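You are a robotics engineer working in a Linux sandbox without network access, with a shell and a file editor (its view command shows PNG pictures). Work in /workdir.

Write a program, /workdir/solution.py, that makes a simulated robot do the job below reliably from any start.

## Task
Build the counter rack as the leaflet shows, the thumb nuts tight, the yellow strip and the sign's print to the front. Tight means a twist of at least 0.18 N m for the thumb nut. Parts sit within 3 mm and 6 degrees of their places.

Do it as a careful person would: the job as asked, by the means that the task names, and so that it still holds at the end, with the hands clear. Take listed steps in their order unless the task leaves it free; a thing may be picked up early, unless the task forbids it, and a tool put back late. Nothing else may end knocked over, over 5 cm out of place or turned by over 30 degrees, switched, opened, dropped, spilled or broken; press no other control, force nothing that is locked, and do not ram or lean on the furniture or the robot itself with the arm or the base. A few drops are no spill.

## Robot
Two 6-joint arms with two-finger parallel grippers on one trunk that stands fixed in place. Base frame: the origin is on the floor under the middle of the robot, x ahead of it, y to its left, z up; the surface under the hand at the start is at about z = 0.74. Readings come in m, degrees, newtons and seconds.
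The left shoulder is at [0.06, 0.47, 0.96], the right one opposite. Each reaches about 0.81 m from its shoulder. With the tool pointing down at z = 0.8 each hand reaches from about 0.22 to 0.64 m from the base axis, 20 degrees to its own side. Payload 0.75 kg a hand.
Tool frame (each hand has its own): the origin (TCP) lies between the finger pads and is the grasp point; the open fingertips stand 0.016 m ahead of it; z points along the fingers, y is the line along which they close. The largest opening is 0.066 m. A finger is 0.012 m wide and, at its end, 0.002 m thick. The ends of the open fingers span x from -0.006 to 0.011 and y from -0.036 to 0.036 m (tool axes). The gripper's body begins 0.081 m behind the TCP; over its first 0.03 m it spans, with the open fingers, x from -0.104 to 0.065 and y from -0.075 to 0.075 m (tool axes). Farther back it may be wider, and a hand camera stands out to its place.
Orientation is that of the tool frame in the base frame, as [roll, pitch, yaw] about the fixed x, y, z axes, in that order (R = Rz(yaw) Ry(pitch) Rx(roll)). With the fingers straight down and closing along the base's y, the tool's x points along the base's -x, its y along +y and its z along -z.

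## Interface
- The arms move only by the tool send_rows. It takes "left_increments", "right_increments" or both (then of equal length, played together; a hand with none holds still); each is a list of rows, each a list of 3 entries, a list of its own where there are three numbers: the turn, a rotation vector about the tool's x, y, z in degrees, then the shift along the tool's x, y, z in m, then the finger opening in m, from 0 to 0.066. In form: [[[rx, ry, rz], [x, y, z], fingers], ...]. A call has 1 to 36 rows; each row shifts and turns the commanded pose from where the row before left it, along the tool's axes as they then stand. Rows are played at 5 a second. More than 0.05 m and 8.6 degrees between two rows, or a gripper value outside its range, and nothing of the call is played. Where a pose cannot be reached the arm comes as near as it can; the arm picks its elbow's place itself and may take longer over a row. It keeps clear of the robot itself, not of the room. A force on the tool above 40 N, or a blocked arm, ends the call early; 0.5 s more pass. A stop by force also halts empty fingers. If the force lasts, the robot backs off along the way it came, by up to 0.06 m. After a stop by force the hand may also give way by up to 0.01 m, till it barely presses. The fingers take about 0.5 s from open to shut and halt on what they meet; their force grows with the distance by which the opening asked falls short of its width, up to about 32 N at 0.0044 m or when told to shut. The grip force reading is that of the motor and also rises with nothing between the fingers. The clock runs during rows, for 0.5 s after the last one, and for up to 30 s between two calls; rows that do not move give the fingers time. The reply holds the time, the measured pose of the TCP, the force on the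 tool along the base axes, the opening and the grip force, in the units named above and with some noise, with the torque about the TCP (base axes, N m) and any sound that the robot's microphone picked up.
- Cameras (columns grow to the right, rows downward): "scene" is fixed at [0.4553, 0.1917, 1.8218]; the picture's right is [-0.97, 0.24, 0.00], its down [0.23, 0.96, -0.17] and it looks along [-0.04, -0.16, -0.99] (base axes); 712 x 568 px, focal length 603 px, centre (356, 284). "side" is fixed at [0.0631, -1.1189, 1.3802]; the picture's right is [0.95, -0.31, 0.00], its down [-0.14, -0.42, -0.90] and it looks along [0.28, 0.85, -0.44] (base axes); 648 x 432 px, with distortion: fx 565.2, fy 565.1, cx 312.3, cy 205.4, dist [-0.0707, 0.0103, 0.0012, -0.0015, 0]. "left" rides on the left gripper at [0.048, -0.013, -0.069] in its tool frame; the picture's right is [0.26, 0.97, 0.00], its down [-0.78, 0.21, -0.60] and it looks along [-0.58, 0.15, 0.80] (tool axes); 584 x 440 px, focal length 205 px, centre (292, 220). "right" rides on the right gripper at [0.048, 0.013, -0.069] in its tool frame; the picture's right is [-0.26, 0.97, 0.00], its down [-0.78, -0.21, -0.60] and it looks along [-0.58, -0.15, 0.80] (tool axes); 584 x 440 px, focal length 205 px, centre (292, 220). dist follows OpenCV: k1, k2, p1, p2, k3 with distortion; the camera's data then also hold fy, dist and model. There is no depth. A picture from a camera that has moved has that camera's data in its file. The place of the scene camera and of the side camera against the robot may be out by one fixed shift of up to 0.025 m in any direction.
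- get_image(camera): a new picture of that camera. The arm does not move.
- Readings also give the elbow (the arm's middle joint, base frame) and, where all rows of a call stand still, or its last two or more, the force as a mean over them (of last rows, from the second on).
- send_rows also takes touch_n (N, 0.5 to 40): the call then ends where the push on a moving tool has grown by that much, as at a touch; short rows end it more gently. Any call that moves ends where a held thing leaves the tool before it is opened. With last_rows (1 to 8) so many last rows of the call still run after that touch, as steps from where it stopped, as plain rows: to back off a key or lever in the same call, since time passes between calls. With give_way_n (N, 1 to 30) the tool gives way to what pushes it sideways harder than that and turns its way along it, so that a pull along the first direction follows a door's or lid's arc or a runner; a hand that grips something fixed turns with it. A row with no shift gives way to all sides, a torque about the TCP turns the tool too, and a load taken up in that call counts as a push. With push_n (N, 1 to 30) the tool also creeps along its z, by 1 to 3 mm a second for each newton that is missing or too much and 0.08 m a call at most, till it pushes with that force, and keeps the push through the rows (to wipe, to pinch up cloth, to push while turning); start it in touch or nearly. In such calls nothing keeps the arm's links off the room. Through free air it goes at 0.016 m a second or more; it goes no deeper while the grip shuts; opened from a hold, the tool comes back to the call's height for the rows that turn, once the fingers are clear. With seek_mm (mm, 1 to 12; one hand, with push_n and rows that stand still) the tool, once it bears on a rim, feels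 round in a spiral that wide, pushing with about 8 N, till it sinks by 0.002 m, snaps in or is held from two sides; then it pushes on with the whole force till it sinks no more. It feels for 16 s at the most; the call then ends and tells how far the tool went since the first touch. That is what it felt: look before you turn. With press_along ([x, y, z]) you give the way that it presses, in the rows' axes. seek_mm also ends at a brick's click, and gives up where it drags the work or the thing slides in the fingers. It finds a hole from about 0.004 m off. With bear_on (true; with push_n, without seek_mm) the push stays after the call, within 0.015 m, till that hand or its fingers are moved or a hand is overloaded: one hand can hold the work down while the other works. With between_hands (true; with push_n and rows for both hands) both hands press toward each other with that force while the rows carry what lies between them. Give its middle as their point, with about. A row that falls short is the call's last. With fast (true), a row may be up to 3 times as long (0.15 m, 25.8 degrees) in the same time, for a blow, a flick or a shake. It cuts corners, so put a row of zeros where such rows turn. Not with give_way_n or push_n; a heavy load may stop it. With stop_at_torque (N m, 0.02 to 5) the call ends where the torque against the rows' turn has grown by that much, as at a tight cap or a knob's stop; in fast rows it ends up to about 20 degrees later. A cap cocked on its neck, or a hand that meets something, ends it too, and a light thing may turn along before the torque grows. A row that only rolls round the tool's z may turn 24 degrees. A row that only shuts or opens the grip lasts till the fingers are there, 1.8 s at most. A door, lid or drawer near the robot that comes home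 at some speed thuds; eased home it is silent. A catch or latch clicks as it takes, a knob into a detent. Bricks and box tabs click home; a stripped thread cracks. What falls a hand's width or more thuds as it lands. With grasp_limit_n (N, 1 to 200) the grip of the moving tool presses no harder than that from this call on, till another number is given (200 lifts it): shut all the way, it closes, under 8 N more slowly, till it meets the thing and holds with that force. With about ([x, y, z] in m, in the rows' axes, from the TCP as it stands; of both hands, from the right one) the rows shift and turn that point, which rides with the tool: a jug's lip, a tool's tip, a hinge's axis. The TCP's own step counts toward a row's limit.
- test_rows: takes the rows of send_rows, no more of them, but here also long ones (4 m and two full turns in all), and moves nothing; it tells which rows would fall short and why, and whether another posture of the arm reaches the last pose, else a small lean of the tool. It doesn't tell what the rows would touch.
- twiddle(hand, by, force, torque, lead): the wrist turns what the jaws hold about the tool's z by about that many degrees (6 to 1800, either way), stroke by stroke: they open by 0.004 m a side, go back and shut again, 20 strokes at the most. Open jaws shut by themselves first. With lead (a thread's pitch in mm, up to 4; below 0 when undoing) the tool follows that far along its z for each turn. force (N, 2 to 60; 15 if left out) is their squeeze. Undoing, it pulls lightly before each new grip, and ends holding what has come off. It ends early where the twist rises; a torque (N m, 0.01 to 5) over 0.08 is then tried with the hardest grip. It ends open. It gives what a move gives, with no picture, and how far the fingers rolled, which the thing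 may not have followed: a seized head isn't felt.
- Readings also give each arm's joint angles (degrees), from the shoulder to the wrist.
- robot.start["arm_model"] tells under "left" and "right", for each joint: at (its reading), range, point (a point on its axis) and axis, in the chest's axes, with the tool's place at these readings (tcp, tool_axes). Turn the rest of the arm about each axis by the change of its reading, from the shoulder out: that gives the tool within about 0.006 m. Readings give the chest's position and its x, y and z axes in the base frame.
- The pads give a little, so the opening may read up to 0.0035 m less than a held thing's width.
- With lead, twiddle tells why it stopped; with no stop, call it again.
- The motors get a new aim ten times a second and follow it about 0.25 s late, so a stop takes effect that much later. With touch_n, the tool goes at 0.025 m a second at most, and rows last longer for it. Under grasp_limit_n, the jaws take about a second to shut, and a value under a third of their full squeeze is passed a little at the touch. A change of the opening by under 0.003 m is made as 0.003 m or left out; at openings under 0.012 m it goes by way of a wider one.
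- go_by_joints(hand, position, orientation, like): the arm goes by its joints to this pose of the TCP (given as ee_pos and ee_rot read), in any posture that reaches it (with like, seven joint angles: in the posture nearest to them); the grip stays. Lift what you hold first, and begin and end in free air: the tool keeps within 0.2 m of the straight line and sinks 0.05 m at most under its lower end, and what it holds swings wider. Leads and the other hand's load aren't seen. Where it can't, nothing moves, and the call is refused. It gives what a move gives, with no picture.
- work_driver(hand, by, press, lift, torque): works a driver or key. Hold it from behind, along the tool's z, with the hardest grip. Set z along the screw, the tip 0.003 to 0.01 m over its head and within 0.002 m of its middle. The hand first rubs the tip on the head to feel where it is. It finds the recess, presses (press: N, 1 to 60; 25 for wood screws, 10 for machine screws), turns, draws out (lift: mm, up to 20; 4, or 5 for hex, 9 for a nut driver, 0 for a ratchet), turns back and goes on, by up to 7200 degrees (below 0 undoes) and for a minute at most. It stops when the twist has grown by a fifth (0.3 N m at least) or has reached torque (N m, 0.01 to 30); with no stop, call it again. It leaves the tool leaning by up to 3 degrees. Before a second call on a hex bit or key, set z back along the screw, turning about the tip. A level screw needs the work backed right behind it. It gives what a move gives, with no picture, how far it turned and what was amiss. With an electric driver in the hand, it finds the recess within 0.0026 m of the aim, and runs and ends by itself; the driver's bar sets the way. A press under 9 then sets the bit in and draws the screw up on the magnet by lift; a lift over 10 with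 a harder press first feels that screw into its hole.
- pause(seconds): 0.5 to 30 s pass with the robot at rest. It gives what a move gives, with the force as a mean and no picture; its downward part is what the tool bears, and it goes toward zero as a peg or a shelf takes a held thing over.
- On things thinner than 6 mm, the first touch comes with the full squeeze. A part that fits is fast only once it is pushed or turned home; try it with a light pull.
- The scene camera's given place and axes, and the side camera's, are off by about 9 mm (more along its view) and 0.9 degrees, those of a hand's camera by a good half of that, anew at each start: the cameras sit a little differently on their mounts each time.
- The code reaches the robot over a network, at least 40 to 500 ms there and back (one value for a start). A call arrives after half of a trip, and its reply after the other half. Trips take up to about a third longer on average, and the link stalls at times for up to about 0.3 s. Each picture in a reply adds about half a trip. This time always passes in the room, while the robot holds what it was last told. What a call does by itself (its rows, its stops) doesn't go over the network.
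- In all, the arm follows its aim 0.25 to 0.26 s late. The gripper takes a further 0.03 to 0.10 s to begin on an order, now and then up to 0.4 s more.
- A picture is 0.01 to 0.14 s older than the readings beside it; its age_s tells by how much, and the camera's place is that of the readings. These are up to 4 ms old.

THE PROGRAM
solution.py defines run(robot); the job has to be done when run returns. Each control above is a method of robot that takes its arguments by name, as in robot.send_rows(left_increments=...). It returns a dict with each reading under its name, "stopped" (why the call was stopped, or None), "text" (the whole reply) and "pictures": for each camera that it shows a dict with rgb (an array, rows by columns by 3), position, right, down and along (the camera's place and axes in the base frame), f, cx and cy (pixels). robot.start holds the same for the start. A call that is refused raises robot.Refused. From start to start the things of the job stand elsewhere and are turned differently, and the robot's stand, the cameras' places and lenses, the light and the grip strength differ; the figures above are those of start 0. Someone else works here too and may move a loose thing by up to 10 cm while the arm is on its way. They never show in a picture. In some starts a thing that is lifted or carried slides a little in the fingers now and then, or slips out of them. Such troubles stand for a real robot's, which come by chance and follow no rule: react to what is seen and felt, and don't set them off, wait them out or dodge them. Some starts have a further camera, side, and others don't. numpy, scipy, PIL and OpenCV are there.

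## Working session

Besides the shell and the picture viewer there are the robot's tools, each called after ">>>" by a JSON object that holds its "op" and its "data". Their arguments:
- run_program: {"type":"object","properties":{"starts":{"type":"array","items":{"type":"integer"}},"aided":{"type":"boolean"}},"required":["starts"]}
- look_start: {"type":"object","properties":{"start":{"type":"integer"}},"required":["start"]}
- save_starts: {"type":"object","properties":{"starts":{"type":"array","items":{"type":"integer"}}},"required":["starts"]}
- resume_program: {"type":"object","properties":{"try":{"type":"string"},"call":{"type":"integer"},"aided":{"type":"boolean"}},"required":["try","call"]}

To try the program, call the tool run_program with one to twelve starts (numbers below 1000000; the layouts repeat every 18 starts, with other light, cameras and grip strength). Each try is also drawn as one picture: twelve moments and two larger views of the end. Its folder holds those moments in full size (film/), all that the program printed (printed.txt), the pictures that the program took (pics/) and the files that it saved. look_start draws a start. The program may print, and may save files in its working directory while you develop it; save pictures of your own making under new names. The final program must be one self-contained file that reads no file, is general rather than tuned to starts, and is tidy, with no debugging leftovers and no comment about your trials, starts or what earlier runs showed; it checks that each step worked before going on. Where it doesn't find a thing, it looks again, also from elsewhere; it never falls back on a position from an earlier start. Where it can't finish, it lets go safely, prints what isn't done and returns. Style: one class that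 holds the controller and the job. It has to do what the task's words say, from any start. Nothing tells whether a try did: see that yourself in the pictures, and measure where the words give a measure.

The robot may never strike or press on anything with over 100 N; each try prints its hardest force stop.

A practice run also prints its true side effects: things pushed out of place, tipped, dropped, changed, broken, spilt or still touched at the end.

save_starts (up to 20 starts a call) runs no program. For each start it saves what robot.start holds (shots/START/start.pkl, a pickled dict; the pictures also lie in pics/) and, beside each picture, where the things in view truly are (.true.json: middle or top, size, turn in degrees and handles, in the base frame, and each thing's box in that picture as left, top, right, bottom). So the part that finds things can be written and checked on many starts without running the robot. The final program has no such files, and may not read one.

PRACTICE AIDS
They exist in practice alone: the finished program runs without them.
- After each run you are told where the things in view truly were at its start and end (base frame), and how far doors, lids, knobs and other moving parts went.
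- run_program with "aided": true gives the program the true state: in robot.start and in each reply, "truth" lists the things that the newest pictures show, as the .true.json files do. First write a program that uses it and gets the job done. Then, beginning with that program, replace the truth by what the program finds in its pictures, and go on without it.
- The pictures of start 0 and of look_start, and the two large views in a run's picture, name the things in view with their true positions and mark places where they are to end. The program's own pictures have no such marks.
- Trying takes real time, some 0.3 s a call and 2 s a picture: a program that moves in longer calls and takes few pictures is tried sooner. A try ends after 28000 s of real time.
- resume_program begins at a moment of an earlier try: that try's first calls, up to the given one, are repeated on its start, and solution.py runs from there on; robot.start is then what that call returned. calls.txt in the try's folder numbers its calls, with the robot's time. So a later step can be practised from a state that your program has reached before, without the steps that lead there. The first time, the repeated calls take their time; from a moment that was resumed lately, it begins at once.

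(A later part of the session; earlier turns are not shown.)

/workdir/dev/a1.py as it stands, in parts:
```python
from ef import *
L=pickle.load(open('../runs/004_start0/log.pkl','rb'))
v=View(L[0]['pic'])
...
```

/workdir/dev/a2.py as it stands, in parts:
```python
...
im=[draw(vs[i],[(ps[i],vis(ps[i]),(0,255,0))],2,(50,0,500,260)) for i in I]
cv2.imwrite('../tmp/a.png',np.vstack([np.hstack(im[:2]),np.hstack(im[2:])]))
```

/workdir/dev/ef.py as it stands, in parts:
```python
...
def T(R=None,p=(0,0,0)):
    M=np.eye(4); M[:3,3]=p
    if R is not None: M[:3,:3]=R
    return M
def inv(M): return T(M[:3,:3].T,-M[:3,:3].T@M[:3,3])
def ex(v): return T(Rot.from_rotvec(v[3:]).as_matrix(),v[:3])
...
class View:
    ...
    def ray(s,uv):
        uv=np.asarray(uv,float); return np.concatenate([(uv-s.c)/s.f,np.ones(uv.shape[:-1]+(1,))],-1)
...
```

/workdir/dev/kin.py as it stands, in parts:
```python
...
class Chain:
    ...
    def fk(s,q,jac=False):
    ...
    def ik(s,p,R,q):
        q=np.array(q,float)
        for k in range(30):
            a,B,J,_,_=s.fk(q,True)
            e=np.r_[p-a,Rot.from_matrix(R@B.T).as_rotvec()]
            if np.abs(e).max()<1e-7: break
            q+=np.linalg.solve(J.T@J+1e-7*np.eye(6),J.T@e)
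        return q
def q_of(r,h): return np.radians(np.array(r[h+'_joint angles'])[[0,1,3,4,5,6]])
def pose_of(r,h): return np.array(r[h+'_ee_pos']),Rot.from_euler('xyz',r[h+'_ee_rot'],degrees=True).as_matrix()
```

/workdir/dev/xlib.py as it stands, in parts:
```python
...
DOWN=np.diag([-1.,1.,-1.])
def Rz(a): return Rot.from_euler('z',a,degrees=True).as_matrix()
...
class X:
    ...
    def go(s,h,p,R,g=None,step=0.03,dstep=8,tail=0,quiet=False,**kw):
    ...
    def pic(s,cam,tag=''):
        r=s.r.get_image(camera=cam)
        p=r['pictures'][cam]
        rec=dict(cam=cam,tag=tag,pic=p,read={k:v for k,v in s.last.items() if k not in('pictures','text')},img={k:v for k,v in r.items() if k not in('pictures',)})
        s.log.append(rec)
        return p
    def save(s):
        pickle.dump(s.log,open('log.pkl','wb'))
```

```bash
cd /workdir/dev; cat > a4.py <<'E'
from ef import *
for run in('005_start0','005_start18'):
  mv,am=pickle.load(open(f'../runs/{run}/mv.pkl','rb'))
  for h in('left','right'):
    ch=Chain(am[h]); D=[];TA=[];G=[];TB=[];M=[]
    for m in mv:
        if m['h']!=h: continue
        r=m['read']; p,R=pose_of(r,h); q=ch.ik(p,R,q_of(r,h)); qc=ch.ik(*m['cmd'],q)
        _,_,J,A,P=ch.fk(q,True)
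        F=np.array(r[h+'_wrist_force']); t=np.array(r[h+'_wrist_torque'])
        TA.append(np.cross(A,P[4]-P)@F); TB.append(A@t); M.append(J[:3].T@F)
        lev=lambda i,pt: -np.cross(A[i],pt-P[i])[2]
        D.append(qc-q);G.append([lev(1,P[2]),lev(2,P[4]),lev(4,p)])
    D=np.array(D);TA=np.array(TA);G=np.array(G);TB=np.array(TB);M=np.array(M)
    print(run,h)
    for j in range(6):
      for nm,Z in(('wrist',TA),('tcp',M)):
        X=np.c_[Z[:,j],TB[:,j],np.ones(len(D))]
        if j in(1,2): X=np.c_[X,G[:,:2]]
        if j>2 and nm=='wrist': X=X[:,1:]
        c=np.linalg.lstsq(X,D[:,j],rcond=None)[0]
        print('  j',j,nm,'coef deg',np.degrees(c).round(2),'res',np.degrees((X@c-D[:,j]).std()).round(3),'std',np.degrees(D[:,j].std()).round(2))
  break
E
python3 a4.py
```

```text
005_start0 left
  j 0 wrist coef deg [-0.25  1.43  0.02] res 0.119 std 0.16
  j 0 tcp coef deg [-0.26  1.45  0.02] res 0.119 std 0.16
  j 1 wrist coef deg [-0.54 -0.46  2.27 -2.71 -9.61] res 0.208 std 0.9
  j 1 tcp coef deg [  0.07  -0.59 -14.44   3.03  42.77] res 0.835 std 0.9
  j 2 wrist coef deg [-0.41 -0.46  1.44 -0.05 -5.95] res 0.176 std 0.54
  j 2 tcp coef deg [-0.14 -0.13 -1.15 -0.39  2.94] res 0.196 std 0.54
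  j 3 wrist coef deg [-0.18 -0.02] res 0.071 std 0.07
  j 3 tcp coef deg [ 0.02 -0.18 -0.02] res 0.071 std 0.07
  j 4 wrist coef deg [-0.87  0.06] res 0.144 std 0.29
  j 4 tcp coef deg [ 0.02 -0.76  0.06] res 0.139 std 0.29
  j 5 wrist coef deg [-3.28 -0.01] res 0.171 std 0.19
  j 5 tcp coef deg [-14.45  -3.24  -0.01] res 0.171 std 0.19
005_start0 right
  j 0 wrist coef deg [-0.16  2.44 -0.01] res 0.115 std 0.15
  j 0 tcp coef deg [-0.16  2.47 -0.01] res 0.115 std 0.15
  j 1 wrist coef deg [ -0.54  -0.5    3.3   -1.85 -13.46] res 0.171 std 0.8
  j 1 tcp coef deg [ 0.1  -0.58 -2.86  0.14  6.01] res 0.753 std 0.8
  j 2 wrist coef deg [-0.34 -0.31  0.73 -0.77 -3.58] res 0.215 std 0.53
  j 2 tcp coef deg [-0.13 -0.03 -2.11 -0.84  6.16] res 0.183 std 0.53
  j 3 wrist coef deg [-0.99  0.05] res 0.079 std 0.09
  j 3 tcp coef deg [ 0.13 -1.05  0.05] res 0.078 std 0.09
  j 4 wrist coef deg [-0.93  0.1 ] res 0.134 std 0.27
  j 4 tcp coef deg [ 0.02 -0.83  0.09] res 0.131 std 0.27
  j 5 wrist coef deg [-4.13 -0.03] res 0.147 std 0.18
  j 5 tcp coef deg [-96.72  -4.18  -0.03] res 0.146 std 0.18
```

```bash
cd /workdir/dev; cat > a6.py <<'E'
from ef import *
L=pickle.load(open('../runs/004_start0/log.pkl','rb'))
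print([(i,l['cam'],l['read']['left_opening']) for i,l in enumerate(L)])
ims=[]
for i in(7,8,9,10,11,12):
    im=L[i]['pic']['rgb'][...,::-1]; im=(255*np.clip(im/110.,0,1)**0.6).astype(np.uint8).copy()
    for x in range(0,584,50): cv2.line(im,(x,100),(x,108),(0,0,255)); cv2.putText(im,str(x),(x,120),0,.35,(0,0,255))
    for y in range(150,440,50): cv2.line(im,(0,y),(8,y),(0,0,255)); cv2.putText(im,str(y),(10,y+4),0,.35,(0,0,255))
    ims.append(cv2.resize(im[100:],None,fx=1.5,fy=1.5,interpolation=cv2.INTER_CUBIC))
cv2.imwrite('../tmp/a.png',np.vstack([np.hstack(ims[i:i+2]) for i in(0,2,4)]))
E
python3 a6.py
```

```text
[(0, 'left', 0.066), (1, 'left', 0.066), (2, 'left', 0.066), (3, 'left', 0.066), (4, 'left', 0.066), (5, 'left', 0.066), (6, 'left', 0.066), (7, 'left', 0.066), (8, 'left', 0.05), (9, 'left', 0.0299), (10, 'left', 0.0201), (11, 'left', 0.0099), (12, 'left', 0.0), (13, 'scene', 0.066), (14, 'side', 0.066), (15, 'right', 0.066), (16, 'right', 0.066), (17, 'right', 0.066), (18, 'right', 0.066), (19, 'right', 0.066), (20, 'right', 0.066), (21, 'right', 0.066), (22, 'right', 0.066)]
```

View /workdir/tmp/a.png

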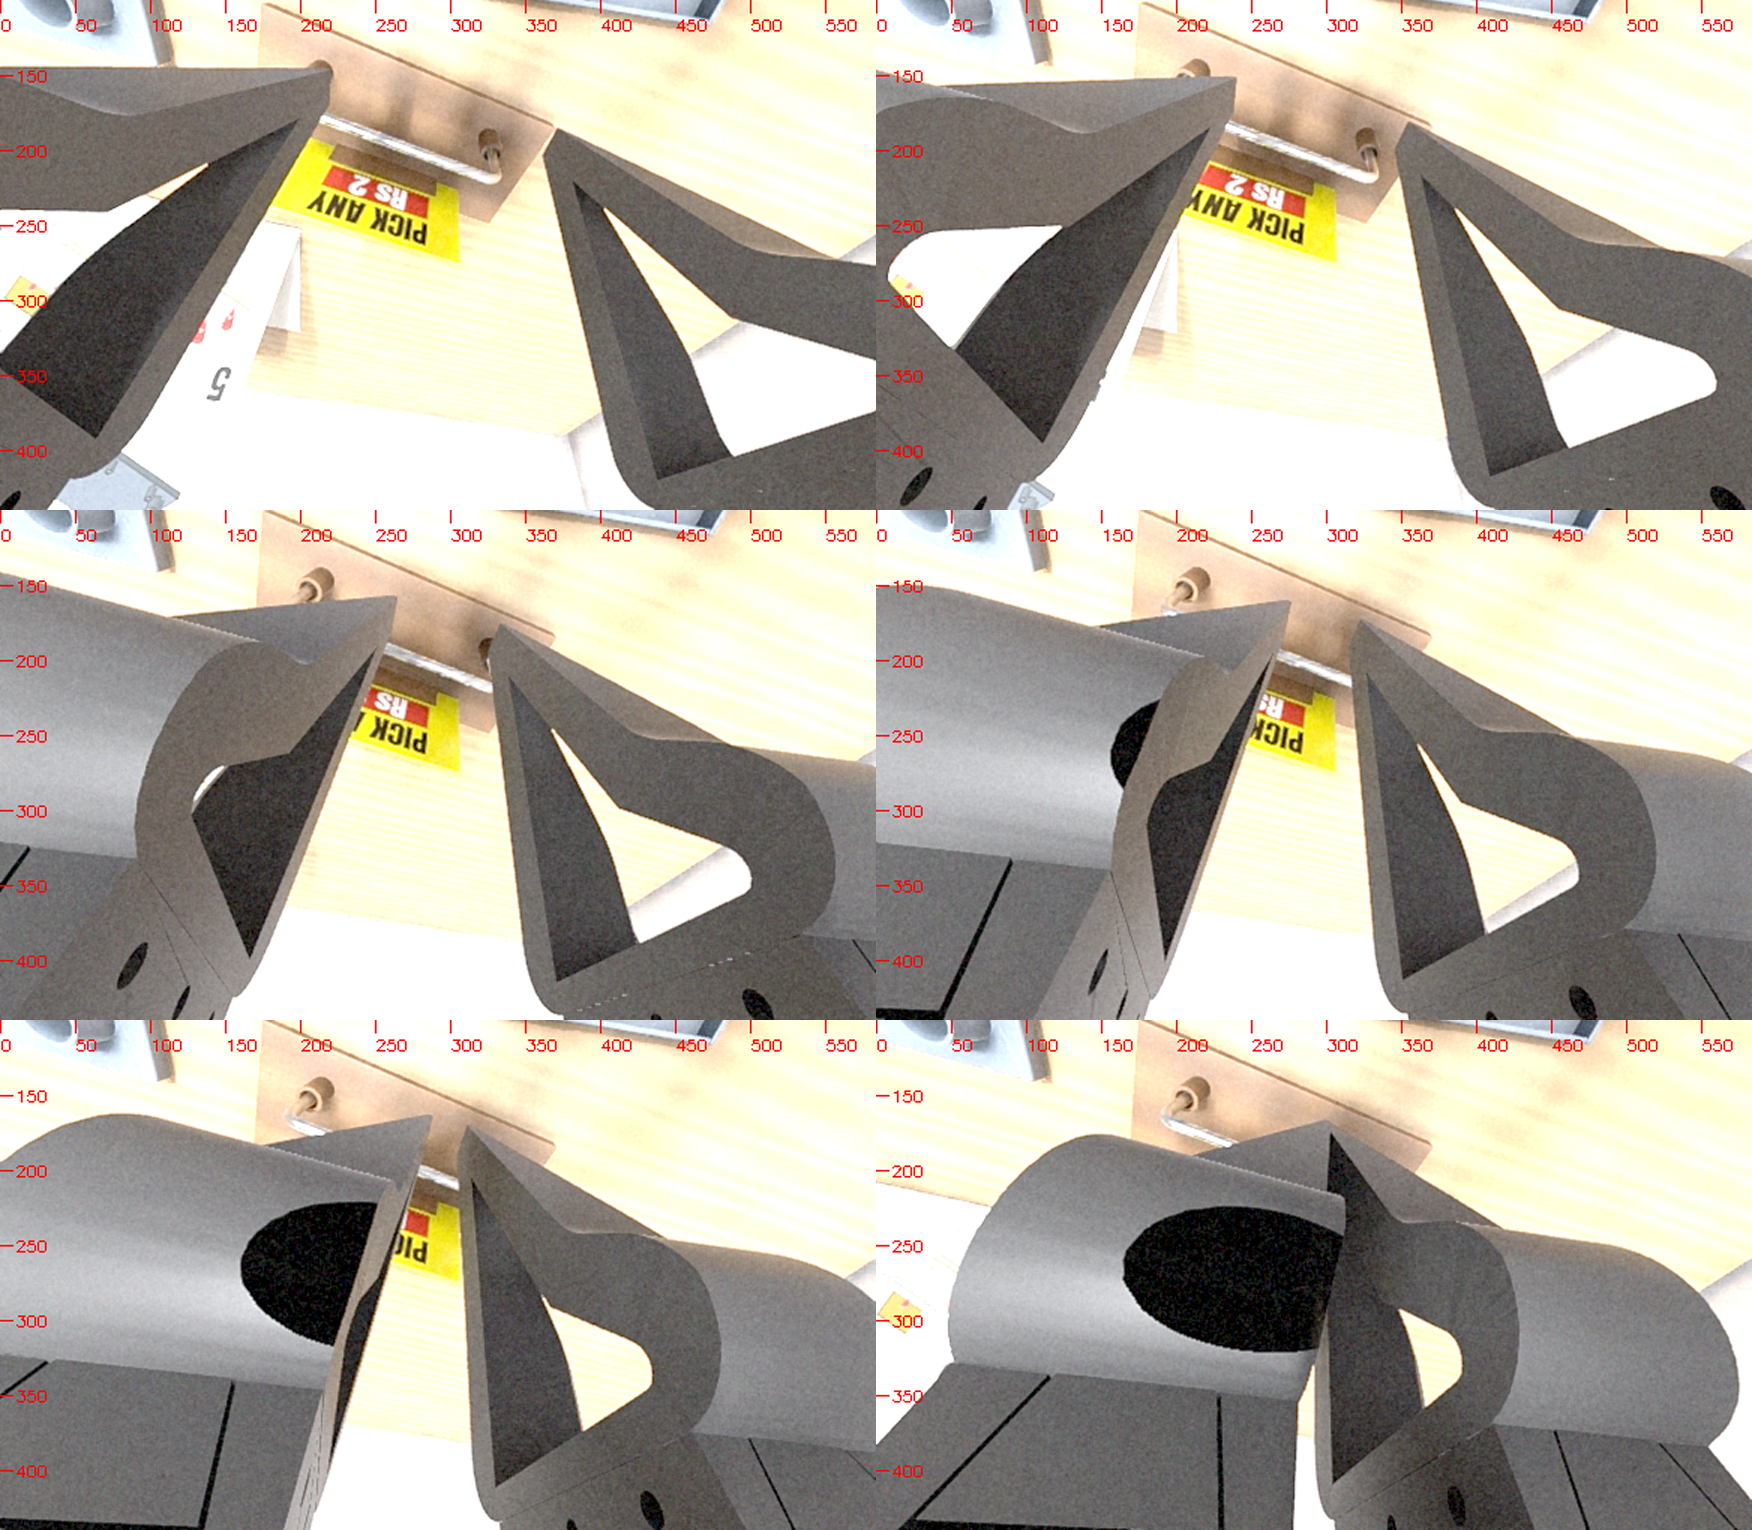

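```bash
cd /workdir/dev; cat > a7.py <<'E'
from ef import *
L=pickle.load(open('../runs/004_start0/log.pkl','rb'))
def nominal(v,read,h):
    p,R=pose_of(read,h); return inv(T(R,p))@v.T
vs=[View(L[i]['pic']) for i in range(7,13)]; ops=[L[i]['read']['left_opening'] for i in range(7,13)]
M0=nominal(vs[0],L[7]['read'],'left'); print(M0)
M=M0@ex(np.r_[-0.001,0.0048,0.0064,np.radians([.14,-.13,-.02])])
print('true mount',M[:3,3])
def tri(obs,sg):
    A=[];b=[]
    for k,(u,w) in obs:
        d=M[:3,:3]@vs[k].ray([u,w]); d/=np.linalg.norm(d); o=M[:3,3]-np.array([0,sg*ops[k]/2,0])
        Pj=np.eye(3)-np.outer(d,d); A.append(Pj); b.append(Pj@o)
    return np.linalg.lstsq(np.vstack(A),np.concatenate(b),rcond=None)[0]*1e3
def P(k,x,y): return k,((x-876*(k%2))/1.5,(y-510*(k//2))/1.5+100)
print('L tipA',tri([P(0,329,68),P(1,1235,78),P(2,395,596),P(3,1289,601),P(4,432,1115)],-1))
print('L tipB',tri([P(0,329,103),P(1,1234,110),P(2,392,627),P(3,1286,632)],-1))
print('R tipA',tri([P(0,557,128),P(1,1408,123),P(2,500,624),P(3,1361,620),P(4,468,1125)],1))
print('R tipB',tri([P(0,544,156),P(1,1396,151),P(2,490,653),P(3,1350,648)],1))
print('L holebottom',tri([P(0,97,437),P(1,1043,443),P(2,249,958),P(3,1165,960)],-1))
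print('R holebottom',tri([P(0,659,479),P(1,1490,476),P(2,557,981),P(3,1402,979),P(4,496,1486),P(5,1333,1484)],1))
print('R holetop',tri([P(0,574,181),P(1,1422,176),P(2,510,677),P(3,1367,672)],1))
print('R notch',tri([P(0,731,316),P(1,1558,308),P(2,618,807),P(3,1462,802),P(4,552,1306)],1))
print('R sil meets knuckle',tri([P(1,1690,250),P(2,735,745),P(3,1556,737),P(4,625,1232),P(5,1447,1222)],1))
print('R bottom',tri([P(0,650,508),P(1,1480,507),P(2,552,1014),P(3,1398,1012),P(4,492,1521),P(5,1331,1519)],1))
print('R knuckle apex',tri([P(2,835,870),P(3,1656,858),P(4,721,1355),P(5,1519,1335)],1))
print('L knuckle apex',tri([P(2,135,815),P(3,1112,865),P(5,1345,1200)],-1))
E
python3 a7.py
```

```text
[[ 0.257  -0.7751 -0.5772  0.0468]
 [ 0.9664  0.2074  0.1517 -0.0129]
 [ 0.0021 -0.5968  0.8024 -0.0697]
 [ 0.      0.      0.      1.    ]]
true mount [ 0.0391 -0.0119 -0.0674]
L tipA [ 7.522  -0.6297 15.4018]
L tipB [-1.5368  0.217  14.4745]
R tipA [ 7.0064  0.3967 16.0651]
R tipB [-1.7958 -0.0025 13.9538]
L holebottom [-18.7678  -7.5023 -55.8248]
R holebottom [-16.6609   6.2291 -56.3031]
R holetop [ 1.6338  1.678  -3.1548]
R notch [  9.3267   6.1962 -43.524 ]
R sil meets knuckle [ 26.5585   2.4086 -48.7599]
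R bottom [-23.1805   7.7945 -58.8551]
R knuckle apex [ 24.9432   4.8268 -57.6359]
L knuckle apex [ 30.0209  -5.9172 -61.2672]
```

```bash
cd /workdir/dev; cat > ck.py <<'E'
def _rx(a):
    c,s=np.cos(a),np.sin(a); return np.array([[1,0,0],[0,c,-s],[0,s,c]])
def _ry(a):
    c,s=np.cos(a),np.sin(a); return np.array([[c,0,s],[0,1,0],[-s,0,c]])
def _rz(a):
    c,s=np.cos(a),np.sin(a); return np.array([[c,-s,0],[s,c,0],[0,0,1]])
SH={'left':np.array([.06,.47,.96]),'right':np.array([.06,-.47,.96])}
SG={'left':np.array([-1,1,1,-1,1,-1]),'right':np.ones(6)}
LU=np.hypot(.06,.3); AU=np.arctan2(.06,.3); LF=.3; LT=.1997
def fk(h,q):
    A=_rz(q[0]); e=SH[h]+A@_ry(q[1])@[.06,0,.3]; F=A@_ry(q[1]+q[2]-np.pi/2); w=e+F[:,0]*LF
    R=F@_rx(q[3])@_ry(q[4])@_rx(q[5])@_ry(np.pi/2)
    return w+R[:,2]*LT,R
def ik(h,p,R):
    w=np.array(p)-R[:,2]*LT-SH[h]; d=np.linalg.norm(w); a0=np.arctan2(w[1],w[0])
    g=np.arccos(np.clip((d*d-LU*LU-LF*LF)/(2*LU*LF),-1,1))
    a1=np.arctan2(np.hypot(*w[:2]),w[2])-np.arctan2(LF*np.sin(g),LU+LF*np.cos(g))-AU; a2=g+AU
    W=(_rz(a0)@_ry(a1+a2-np.pi/2)).T@R@_ry(-np.pi/2)
    return np.array([a0,a1,a2,np.arctan2(W[1,0],-W[2,0]),np.arccos(W[0,0]),np.arctan2(W[0,1],W[0,2])])
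E
cat > e3.py <<'E'
def eul(R): return list(Rot.from_matrix(R).as_euler('xyz',degrees=True))
def tilt_to(h,p,ang,yaw=0):
    d=np.array(p[:2])-SH[h][:2]; d/=np.linalg.norm(d)
    return Rot.from_rotvec(np.array([d[1],-d[0],0])*ang,degrees=True).as_matrix()@Rz(yaw)@DOWN
def auto(h,p,yaw,extra=0):
    for a in range(0,70):
        R=tilt_to(h,p,a+extra,yaw)
        if np.linalg.norm(np.array(p)-R[:,2]*LT-SH[h])<0.575: return R
def run(robot):
    x=X(robot); mv=[]
    tr={}
    for t in robot.start['truth']: tr.setdefault(t['name'],[]).append(t)
    def rec(h,tag):
        mv.append(dict(h=h,tag=tag,cmd=x.cmd[h],read={k:v for k,v in x.last.items() if k not in('pictures','text','truth')}))
    def gbj(h,p,R):
        x.last=robot.go_by_joints(hand=h,position=list(p),orientation=eul(R)); x.cmd[h]=(np.array(p,float),R); rec(h,'gbj')
    gbj('right',[0.3,-0.7,1.05],DOWN); gbj('left',[0.3,0.7,1.05],DOWN); x.pic('scene','survey')
    rng=np.random.default_rng(2)
    for h in('left','right'):
        sg=1 if h=='left' else -1
        for r,z,tl in((0.3,0.97,0),(0.42,0.97,0),(0.52,0.97,0),(0.6,0.99,25),(0.68,0.98,50),(0.45,1.1,0)):
            p=SH[h]*[1,1,0]+[r*np.cos(1.0),-sg*r*np.sin(1.0),z]; R=tilt_to(h,p,tl,-sg*57.3)
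            x.go(h,p,R,quiet=True); q=ik(h,p,R)
            for d in(1,-1,1):
                x.go(h,*fk(h,q+d*np.radians([1.5,2.5,2,2,2,2])),step=0.012,quiet=True); rec(h,'dir%d'%d)
                x.last=robot.pause(seconds=1.5); rec(h,'creep%d'%d)
        def look(c,dx,dy,z,yaw,tag,extra=0,g=None):
            p=np.array([c[0]+dx,c[1]+dy,z]); x.go(h,p,auto(h,p,yaw,extra),g=g,tail=5,quiet=True); rec(h,'view'); x.pic(h,tag)
        b=tr['rack base'][0]['centre']
        for dx,dy,z,yaw in((0,0.03,1.0,-60),(0,0.03,.98,0),(-.03,0.03,.98,60),(0,0.03,.94,110),(-0.03,0.04,.95,-110)):
            look(b,dx,sg*dy,z,sg*yaw-sg*30,'base')
        if h=='left':
            c=tr['top pan'][0]['centre']
            for dx,dy,z,yaw in((0.02,0,0.98,0),(0.02,0,.92,0),(0,0,.92,70),(0,0,.92,-70),(0,0,0.92,-140),(0.0,0,0.86,-170)):
                look(c,dx,dy,z,yaw,'pan')
            c=tr['wire guard'][0]['centre']
            for dx,dy,z,yaw in((0,0,.92,-90),(-0.03,0,.9,0),(0,0,.88,0),(0.02,0,.9,70),(0,0,.88,-80),(0.04,0,0.9,-170)):
                look(c,dx,dy,z,yaw,'sign')
        else:
            c=np.mean([t['centre'] for t in tr['rack post']],0)
            for dx,dy,z,yaw in((-0.03,0,1.02,0),(-0.05,0,.96,0),(0,0,.98,70),(0,0,.98,-70),(-0.04,0,.96,130),(-0.08,0.03,.93,0)):
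                look(c,dx,dy,z,yaw,'posts')
            for g in(.045,.03,.02,.01,0): look(c,-0.08,0.0,.97,0,'fingers',g=g)
        x.go(h,[0.3,sg*0.7,1.08],DOWN,g=0.066)
    x.save(); pickle.dump((mv,robot.start['arm_model'],robot.start['truth']),open('mv.pkl','wb'))
E
cat xlib.py ck.py e3.py > ../solution.py; python3 - <<'E'
from kin import *
import pickle
exec(open('ck.py').read())
mv,am=pickle.load(open('../runs/005_start0/mv.pkl','rb'))
for h in('left','right'):
    E=[];D=[]
    for m in mv:
        r=m['read']; p,R=pose_of(r,h); q=q_of(r,h)*SG[h]; a,B=fk(h,q); E.append(np.r_[(a-p)*1e3,Rot.from_matrix(B@R.T).as_rotvec(degrees=True)]); D.append(np.degrees(ik(h,p,R)-q))
    print(np.mean(E,0),np.std(E,0),np.mean(D,0),np.std(D,0))
E
```

```text
[ 0.302  -0.0914 -0.0543  0.0125  0.0453 -0.0536] [0.2316 0.3041 0.2967 0.047  0.0522 0.0445] [ 0.0015 -0.1014  0.1256  0.0033 -0.0583 -0.0556] [0.0429 0.0396 0.0476 0.0564 0.0516 0.0456]
[ 0.3192  0.1031 -0.0356  0.0068  0.05    0.0415] [0.1924 0.2434 0.2859 0.0384 0.0545 0.0485] [ 0.0047 -0.1047  0.1254 -0.0197 -0.0664  0.0502] [0.0372 0.0392 0.0487 0.0398 0.0511 0.0471]
```

>>> {"op": "run_program", "data": {"starts": [1,4,7,14], "aided": true}}

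```text
start 1: the program crashed; ended at 7 s after 4 calls; force stops 0; side effects: none; picture: runs/006_start1/film.png
truly, at the start (base frame, m): rack base middle [0.488, 0.03, 0.759], turned -90.0 degrees; top pan middle [0.409, 0.32, 0.751], turned -104.0 degrees; rack post middle [0.533, -0.171, 0.819], turned -90.0 degrees; rack post middle [0.533, -0.227, 0.819], turned -90.0 degrees; rack post middle [0.533, -0.283, 0.819], turned -90.0 degrees; rack post middle [0.533, -0.339, 0.819], turned -90.0 degrees; wire guard middle [0.558, 0.31, 0.779], turned -90.0 degrees; price sign middle [0.611, 0.31, 0.787], turned -90.0 degrees; thumb nut middle [0.468, -0.172, 0.765], turned -110.0 degrees; thumb nut middle [0.464, -0.222, 0.765], turned 63.0 degrees; thumb nut middle [0.448, -0.283, 0.765], turned 90.0 degrees; thumb nut middle [0.448, -0.339, 0.765], turned 90.0 degrees; sign board middle [0.583, 0.31, 0.757], turned -90.0 degrees; post board middle [0.488, -0.255, 0.752], turned -90.0 degrees
truly, at the end (base frame, m): rack base middle [0.488, 0.03, 0.759], turned -90.0 degrees; top pan middle [0.409, 0.32, 0.751], turned -104.0 degrees; rack post middle [0.533, -0.171, 0.819], turned -90.0 degrees; rack post middle [0.533, -0.227, 0.819], turned -90.0 degrees; rack post middle [0.533, -0.283, 0.819], turned -90.0 degrees; rack post middle [0.533, -0.339, 0.819], turned -90.0 degrees; wire guard middle [0.558, 0.31, 0.779], turned -90.0 degrees; price sign middle [0.611, 0.31, 0.787], turned -90.0 degrees; thumb nut middle [0.468, -0.172, 0.765], turned -110.0 degrees; thumb nut middle [0.464, -0.222, 0.765], turned 63.0 degrees; thumb nut middle [0.448, -0.283, 0.765], turned 90.0 degrees; thumb nut middle [0.448, -0.339, 0.765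], turned 90.0 degrees
Traceback (most recent call last):
  File "solution.py", line 87, in run
    x.go(h,p,R,quiet=True); q=ik(h,p,R)
    ~~~~^^^^^^^^^^^^^^^^^^
  File "solution.py", line 33, in go
    s.last=s.r.send_rows(**{h+'_increments':rows[i:i+36]},**kw)
           ~~~~~~~~~~~~~^^^^^^^^^^^^^^^^^^^^^^^^^^^^^^^^^^^^^^^
Refused: 0.0661 is not a number from 0 to 0.066

start 4: the program ran to its end; ended at 263 s after 155 calls; force stops 0; side effects: none; picture: runs/006_start4/film.png
truly, at the start (base frame, m): rack base middle [0.355, 0.11, 0.759], turned -88.0 degrees; top pan middle [0.331, 0.383, 0.751], turned -93.0 degrees; rack post middle [0.433, -0.121, 0.819], turned -90.0 degrees; rack post middle [0.433, -0.177, 0.819], turned -90.0 degrees; rack post middle [0.433, -0.233, 0.819], turned -90.0 degrees; rack post middle [0.433, -0.289, 0.819], turned -90.0 degrees; wire guard middle [0.488, 0.434, 0.779], turned -100.0 degrees; price sign middle [0.54, 0.425, 0.787], turned -100.0 degrees; thumb nut middle [0.357, -0.111, 0.765], turned 81.0 degrees; thumb nut middle [0.365, -0.184, 0.765], turned 111.0 degrees; thumb nut middle [0.348, -0.233, 0.765], turned 90.0 degrees; thumb nut middle [0.348, -0.289, 0.765], turned 90.0 degrees; post board middle [0.388, -0.205, 0.752], turned -90.0 degrees; sign board middle [0.513, 0.43, 0.757], turned -100.0 degrees; counter rack leaflet middle [0.698, 0.08, 0.873], turned -90.0 degrees
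truly, at the end (base frame, m): rack base middle [0.355, 0.11, 0.759], turned -88.0 degrees; top pan middle [0.331, 0.383, 0.751], turned -93.0 degrees; rack post middle [0.433, -0.121, 0.819], turned -90.0 degrees; rack post middle [0.433, -0.177, 0.819], turned -90.0 degrees; rack post middle [0.433, -0.233, 0.819], turned -90.0 degrees; rack post middle [0.433, -0.289, 0.819], turned -90.0 degrees; wire guard middle [0.488, 0.434, 0.779], turned -100.0 degrees; price sign middle [0.54, 0.425, 0.787], turned -100.0 degrees; thumb nut middle [0.357, -0.111, 0.765], turned 81.0 degrees; thumb nut middle [0.365, -0.184, 0.765], turned 111.0 degrees; thumb nut middle [0.348, -0.233, 0.765], turned 90.0 degrees; thumb nut middle [0.348, -0.289, 0.765], turned 90.0 degrees; post board middle [0.388, -0.205, 0.752], turned -90.0 degrees; counter rack leaflet middle [0.698, 0.08, 0.873], turned -90.0 degrees; sign board middle [0.513, 0.43, 0.757], turned -100.0 degrees
go left [0.3  0.7  1.08] err mm [-233.2 -412.7  -41.2] deg [ 1.0044  0.5568 57.9982] F [0.1, -0.1, -4.9] open 0.066 0.0 stop None t 144.6
go right [ 0.3  -0.7   1.08] err mm [  31.6  759.6 -199.8] deg [  17.4603   11.8028 -112.6975] F [-0.6, 0.0, -5.1] open 0.066 0.0 stop None t 262.9

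start 7: the program ran to its end; ended at 289 s after 155 calls; force stops 0; side effects: none; picture: runs/006_start7/film.png
truly, at the start (base frame, m): rack base middle [0.488, 0.08, 0.759], turned -90.0 degrees; top pan middle [0.391, 0.353, 0.751], turned -89.0 degrees; rack post middle [0.52, -0.119, 0.819], turned -87.0 degrees; rack post middle [0.523, -0.175, 0.819], turned -87.0 degrees; rack post middle [0.526, -0.23, 0.819], turned -87.0 degrees; rack post middle [0.528, -0.286, 0.819], turned -87.0 degrees; wire guard middle [0.587, 0.402, 0.779], turned -75.0 degrees; price sign middle [0.638, 0.416, 0.787], turned -75.0 degrees; thumb nut middle [0.435, -0.123, 0.765], turned 93.0 degrees; thumb nut middle [0.438, -0.179, 0.765], turned 93.0 degrees; thumb nut middle [0.457, -0.237, 0.765], turned 117.0 degrees; thumb nut middle [0.444, -0.291, 0.765], turned 93.0 degrees; post board middle [0.479, -0.205, 0.752], turned -87.0 degrees
truly, at the end (base frame, m): rack base middle [0.488, 0.08, 0.759], turned -90.0 degrees; top pan middle [0.391, 0.353, 0.751], turned -89.0 degrees; rack post middle [0.52, -0.119, 0.819], turned -87.0 degrees; rack post middle [0.523, -0.175, 0.819], turned -87.0 degrees; rack post middle [0.526, -0.23, 0.819], turned -87.0 degrees; rack post middle [0.528, -0.286, 0.819], turned -87.0 degrees; wire guard middle [0.587, 0.402, 0.779], turned -75.0 degrees; price sign middle [0.638, 0.416, 0.787], turned -75.0 degrees; thumb nut middle [0.435, -0.123, 0.765], turned 93.0 degrees; thumb nut middle [0.438, -0.179, 0.765], turned 93.0 degrees; thumb nut middle [0.457, -0.237, 0.765], turned 117.0 degrees; thumb nut middle [0.444, -0.291, 0.765], turned 93.0 degrees; post board middle [0.479, -0.205, 0.752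], turned -87.0 degrees; counter rack leaflet middle [0.798, 0.08, 0.873], turned -90.0 degrees; sign board middle [0.611, 0.409, 0.757], turned -75.0 degrees
go left [0.3  0.7  1.08] err mm [-177.7 -513.5  -65. ] deg [-0.3136 -2.0703 64.5762] F [1.2, -0.2, -6.5] open 0.0659 0.1 stop None t 158.7
go right [ 0.3  -0.7   1.08] err mm [ 156.   730.6 -192.2] deg [  32.8955   13.356  -118.0398] F [1.2, -1.3, -5.7] open 0.0656 0.1 stop None t 288.9

start 14: the program ran to its end; ended at 286 s after 155 calls; force stops 0; side effects: none; picture: runs/006_start14/film.png
truly, at the start (base frame, m): rack base middle [0.488, 0.13, 0.759], turned -90.0 degrees; top pan middle [0.421, 0.465, 0.751], turned -87.0 degrees; rack post middle [0.533, -0.071, 0.819], turned -90.0 degrees; rack post middle [0.533, -0.127, 0.819], turned -90.0 degrees; rack post middle [0.533, -0.183, 0.819], turned -90.0 degrees; rack post middle [0.533, -0.239, 0.819], turned -90.0 degrees; wire guard middle [0.554, 0.407, 0.779], turned -93.0 degrees; price sign middle [0.607, 0.404, 0.787], turned -93.0 degrees; thumb nut middle [0.45, -0.048, 0.765], turned 50.0 degrees; thumb nut middle [0.448, -0.127, 0.765], turned 90.0 degrees; thumb nut middle [0.448, -0.183, 0.765], turned 90.0 degrees; thumb nut middle [0.448, -0.239, 0.765], turned 90.0 degrees; sign board middle [0.579, 0.406, 0.757], turned -93.0 degrees
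truly, at the end (base frame, m): rack base middle [0.488, 0.13, 0.759], turned -90.0 degrees; top pan middle [0.421, 0.465, 0.751], turned -87.0 degrees; rack post middle [0.533, -0.071, 0.819], turned -90.0 degrees; rack post middle [0.533, -0.127, 0.819], turned -90.0 degrees; rack post middle [0.533, -0.183, 0.819], turned -90.0 degrees; rack post middle [0.533, -0.239, 0.819], turned -90.0 degrees; wire guard middle [0.554, 0.407, 0.779], turned -93.0 degrees; price sign middle [0.607, 0.404, 0.787], turned -93.0 degrees; thumb nut middle [0.45, -0.048, 0.765], turned 50.0 degrees; thumb nut middle [0.448, -0.127, 0.765], turned 90.0 degrees; thumb nut middle [0.448, -0.183, 0.765], turned 90.0 degrees; thumb nut middle [0.448, -0.239, 0.765], turned 90.0 degrees; post board middle [0.488, -0.155, 0.752], turned -90.0 degrees; counter rack leaflet middle [0.798, 0.13, 0.873], turned -90.0 degrees; sign board middle [0.579, 0.406, 0.757], turned -93.0 degrees
go left [0.3  0.7  1.08] err mm [ -82.3 -564.6  -51.4] deg [ 2.3882  0.0991 69.3106] F [-0.2, 0.1, -5.8] open 0.066 0.0 stop None t 156.5
go right [ 0.3  -0.7   1.08] err mm [ 165.9  797.9 -202.5] deg [  45.6639   20.7608 -114.4605] F [6.6, 7.5, -3.9] open 0.066 0.1 stop None t 285.6
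```

```bash
cd /workdir/dev; cat > a8.py <<'E'
from ef import *
exec(open('ck.py').read())
mv,am,tr=pickle.load(open('../runs/006_start4/mv.pkl','rb'))
for m in mv:
    h=m['h']; r=m['read']; p,R=pose_of(r,h)
    if m['tag'].startswith('creep'): continue
    print(h[0],m['tag'],m['cmd'][0].round(3),((p-m['cmd'][0])*1e3).round(0),np.degrees(ik(h,*m['cmd'])).round(0),np.degrees(q_of(r,h)*SG[h]).round(0),r['stopped'],[ (k,r[k]) for k in r if not k.startswith(('left_','right_','chest','t','stopped')) and 'allow' not in k] or '')
E
python3 a8.py | cut -c1-230 | awk 'NR>17 && NR<42 || NR>55'
```

```text
l dir1 [0.315 0.107 1.071] [-0. -2. -2.] [-56.  23.  56.   2. 107.   2.] [-56.  23.  56.   2. 107.   2.] None 
l dir-1 [0.289 0.078 1.131] [  5.  -4. -22.] [-59.  18.  52.  -2. 103.  -2.] [-59.  21.  52.  -2. 104.  -2.] None 
l dir1 [0.315 0.107 1.071] [-1. -2. -3.] [-56.  23.  56.   2. 107.   2.] [-56.  23.  56.   2. 107.   2.] None 
l view [0.355 0.14  1.   ] [ -1.  -2. -18.] [-48.  17.  79.   0.  84.  42.] [-48.  19.  79.  -0.  84.  41.] None 
l view [0.355 0.14  0.98 ] [ -1.  -1. -12.] [-48.  17.  82.  -0.  81. -18.] [-48.  19.  82.  -0.  81. -18.] None 
l view [0.325 0.14  0.98 ] [  1.   1. -17.] [-51.  14.  88.  -0.  79. -81.] [-51.  16.  88.  -0.  79. -81.] None 
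l view [0.355 0.14  0.94 ] [-3.  2. -5.] [ -48.   19.   87.   -0.   74. -128.] [ -48.   20.   88.   -0.   74. -128.] None 
l view [0.325 0.15  0.95 ] [ 21.  -5. -22.] [-50.  14.  93.   0.  73.  90.] [ -49.   20.   89.   -0.   74. -175.] None [('left hand out of reach, approached as far as the arm can', 'row 7 (row 7: joint 6 at its end (1 is at the sh
l view [0.351 0.383 0.98 ] [  -5. -238.  -52.] [-17.  -8. 115.  -0.  73. -17.] [ -48.   20.   89.   -0.   74. -175.] None [('left hand out of reach, approached as far as the arm can', 'row 1 (row 1: joint 6 at its end (1 is at the
l view [0.351 0.383 0.92 ] [  -3. -239.  -39.] [-17.  -4. 122.  -0.  61. -17.] [ -48.   22.   94.   -0.   64. -175.] None 
l view [0.331 0.383 0.92 ] [  18. -239.  -39.] [-18.  -7. 126.  -0.  61. -88.] [ -48.   22.   94.   -1.   64. -175.] None [('left hand out of reach, approached as far as the arm can', 'row 1 (row 1: joint 6 at its end (1 is at the
l view [0.331 0.383 0.92 ] [  17. -238.  -41.] [-18.  -7. 126.   0.  61.  52.] [-48.  22.  95.  -1.  64. -36.] None 
l view [0.331 0.383 0.92 ] [  17. -238.  -42.] [-18.  -7. 126.   0.  61. 122.] [-48.  22.  95.  -1.  64.  34.] None 
l view [0.331 0.383 0.86 ] [  17. -239.  -39.] [-18.   0. 132.   0.  48. 152.] [-48.  28.  98.  -1.  55.  64.] None 
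l view [0.488 0.434 0.92 ] [-100. -130.  -51.] [-5. 18. 93.  0. 69. 85.] [-26.  14. 111.  -1.  58.   7.] None 
l view [0.458 0.434 0.9  ] [ -86. -154.  -40.] [ -5.  14. 103.  -0.  63.  -5.] [-31.  13. 113.  -1.  54. -88.] None 
l view [0.488 0.434 0.88 ] [-101. -131.  -39.] [-5. 21. 97. -0. 62. -5.] [-27.  16. 114.  -1.  51. -84.] None 
l view [0.508 0.434 0.9  ] [-114. -111.  -53.] [ -5.  23.  89.  -0.  68. -75.] [ -23.   16.  112.   -1.   54. -150.] None 
l view [0.488 0.434 0.88 ] [-100. -130.  -41.] [-5. 21. 97.  0. 62. 75.] [-26.  16. 114.  -1.  50.  -4.] None 
l view [0.528 0.434 0.9  ] [-124.  -94.  -53.] [ -4.  26.  83.   0.  70. 166.] [-20.  16. 112.  -1.  54.  92.] None 
r dir1 [ 0.201 -0.225  0.948] [3. 1. 1.] [ 59.  -6. 119.   2.  73.   2.] [ 59.  -6. 119.   2.  73.   2.] None 
r dir-1 [ 0.243 -0.212  0.994] [ -2.  -3. -14.] [ 56. -11. 115.  -2.  69.  -2.] [ 56.  -9. 116.  -2.  70.  -2.] None 
r dir1 [ 0.201 -0.225  0.948] [2. 0. 0.] [ 59.  -6. 119.   2.  73.   2.] [ 59.  -6. 119.   2.  73.   2.] None 
r dir1 [ 0.263 -0.122  0.943] [ 4. -0. -1.] [59. 16. 92.  2. 79.  2.] [58. 16. 92.  2. 79.  2.] None 
r view [0.355 0.08  1.   ] [-1. -3. -9.] [ 62.  38.  49.  -0.  65. -28.] [ 62.  38.  50.  -0.  65. -28.] None 
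r view [0.355 0.08  0.98 ] [ 1. -2. -6.] [62. 39. 50.  0. 65. 32.] [62. 40. 50. -0. 65. 32.] None 
r view [0.325 0.08  0.98 ] [  1.  -2. -10.] [64. 39. 49.  0. 70. 94.] [64. 40. 49. -0. 70. 94.] None 
r view [0.355 0.08  0.94 ] [-2. -2. -8.] [ 62.  43.  49.  -0.  66. 142.] [ 62.  44.  50.  -0.  66. 141.] None 
r view [0.325 0.07  0.95 ] [ 24.   5. -20.] [ 64.  41.  50.   0.  72. -76.] [ 63.  44.  50.  -1.  67. 175.] None [('right hand out of reach, approached as far as the arm can', 'row 5 (row 5: joint 6 at its end (1 is at the shoulde
r view [ 0.403 -0.205  1.02 ] [-54. 280. -87.] [38. 15. 78.  0. 87. 38.] [ 62.  44.  49.  -1.  68. 175.] None [('right hand out of reach, approached as far as the arm can', 'row 1 (row 1: joint 6 at its end (1 is at the shoulder);
r view [ 0.383 -0.205  0.96 ] [-14. 317. -74.] [39. 13. 92.  0. 75. 39.] [ 62.  62.  24.  -1.  75. 175.] None 
r view [ 0.433 -0.205  0.98 ] [ -89.  265. -114.] [ 35.  20.  78.  -0.  82. -35.] [ 62.  44.  62.  -0.  56. 105.] None 
r view [ 0.433 -0.205  0.98 ] [ -89.  264. -114.] [ 35.  20.  78.   0.  82. 105.] [ 62.  44.  62.   0.  56. 175.] None [('right hand out of reach, approached as far as the arm can', 'row 10 (row 10: joint 6 at its end (1 is at the
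r view [ 0.393 -0.205  0.96 ] [-48. 264. -92.] [ 39.  15.  90.  -0.  76. -91.] [ 62.  44.  62.   0.  57. 175.] None [('right hand out of reach, approached as far as the arm can', 'row 1 (row 1: joint 6 at its end (1 is at the shou
r view [ 0.353 -0.175  0.93 ] [ -7. 233. -62.] [45. 15. 96.  0. 70. 45.] [ 61.  44.  62.   1.  57. 175.] None [('right hand out of reach, approached as far as the arm can', 'row 1 (row 1: joint 6 at its end (1 is at the shoulder);
r view [ 0.353 -0.205  0.97 ] [-14. 264. -91.] [42.  9. 96.  0. 75. 42.] [ 62.  42.  62.   2.  57. 175.] None [('right hand out of reach, approached as far as the arm can', 'row 1 (row 1: joint 6 at its end (1 is at the shoulder);
r view [ 0.353 -0.205  0.97 ] [-14. 263. -91.] [42.  9. 96.  0. 75. 42.] [ 62.  42.  63.   2.  57. 175.] None 
r view [ 0.353 -0.205  0.97 ] [-14. 263. -91.] [42.  9. 96.  0. 75. 42.] [ 62.  42.  63.   2.  57. 175.] None 
r view [ 0.353 -0.205  0.97 ] [-14. 263. -90.] [42.  9. 96.  0. 75. 42.] [ 62.  42.  63.   2.  57. 175.] None 
r view [ 0.353 -0.205  0.97 ] [-14. 261. -90.] [42.  9. 96.  0. 75. 42.] [ 62.  42.  63.   1.  58. 175.] None 
```

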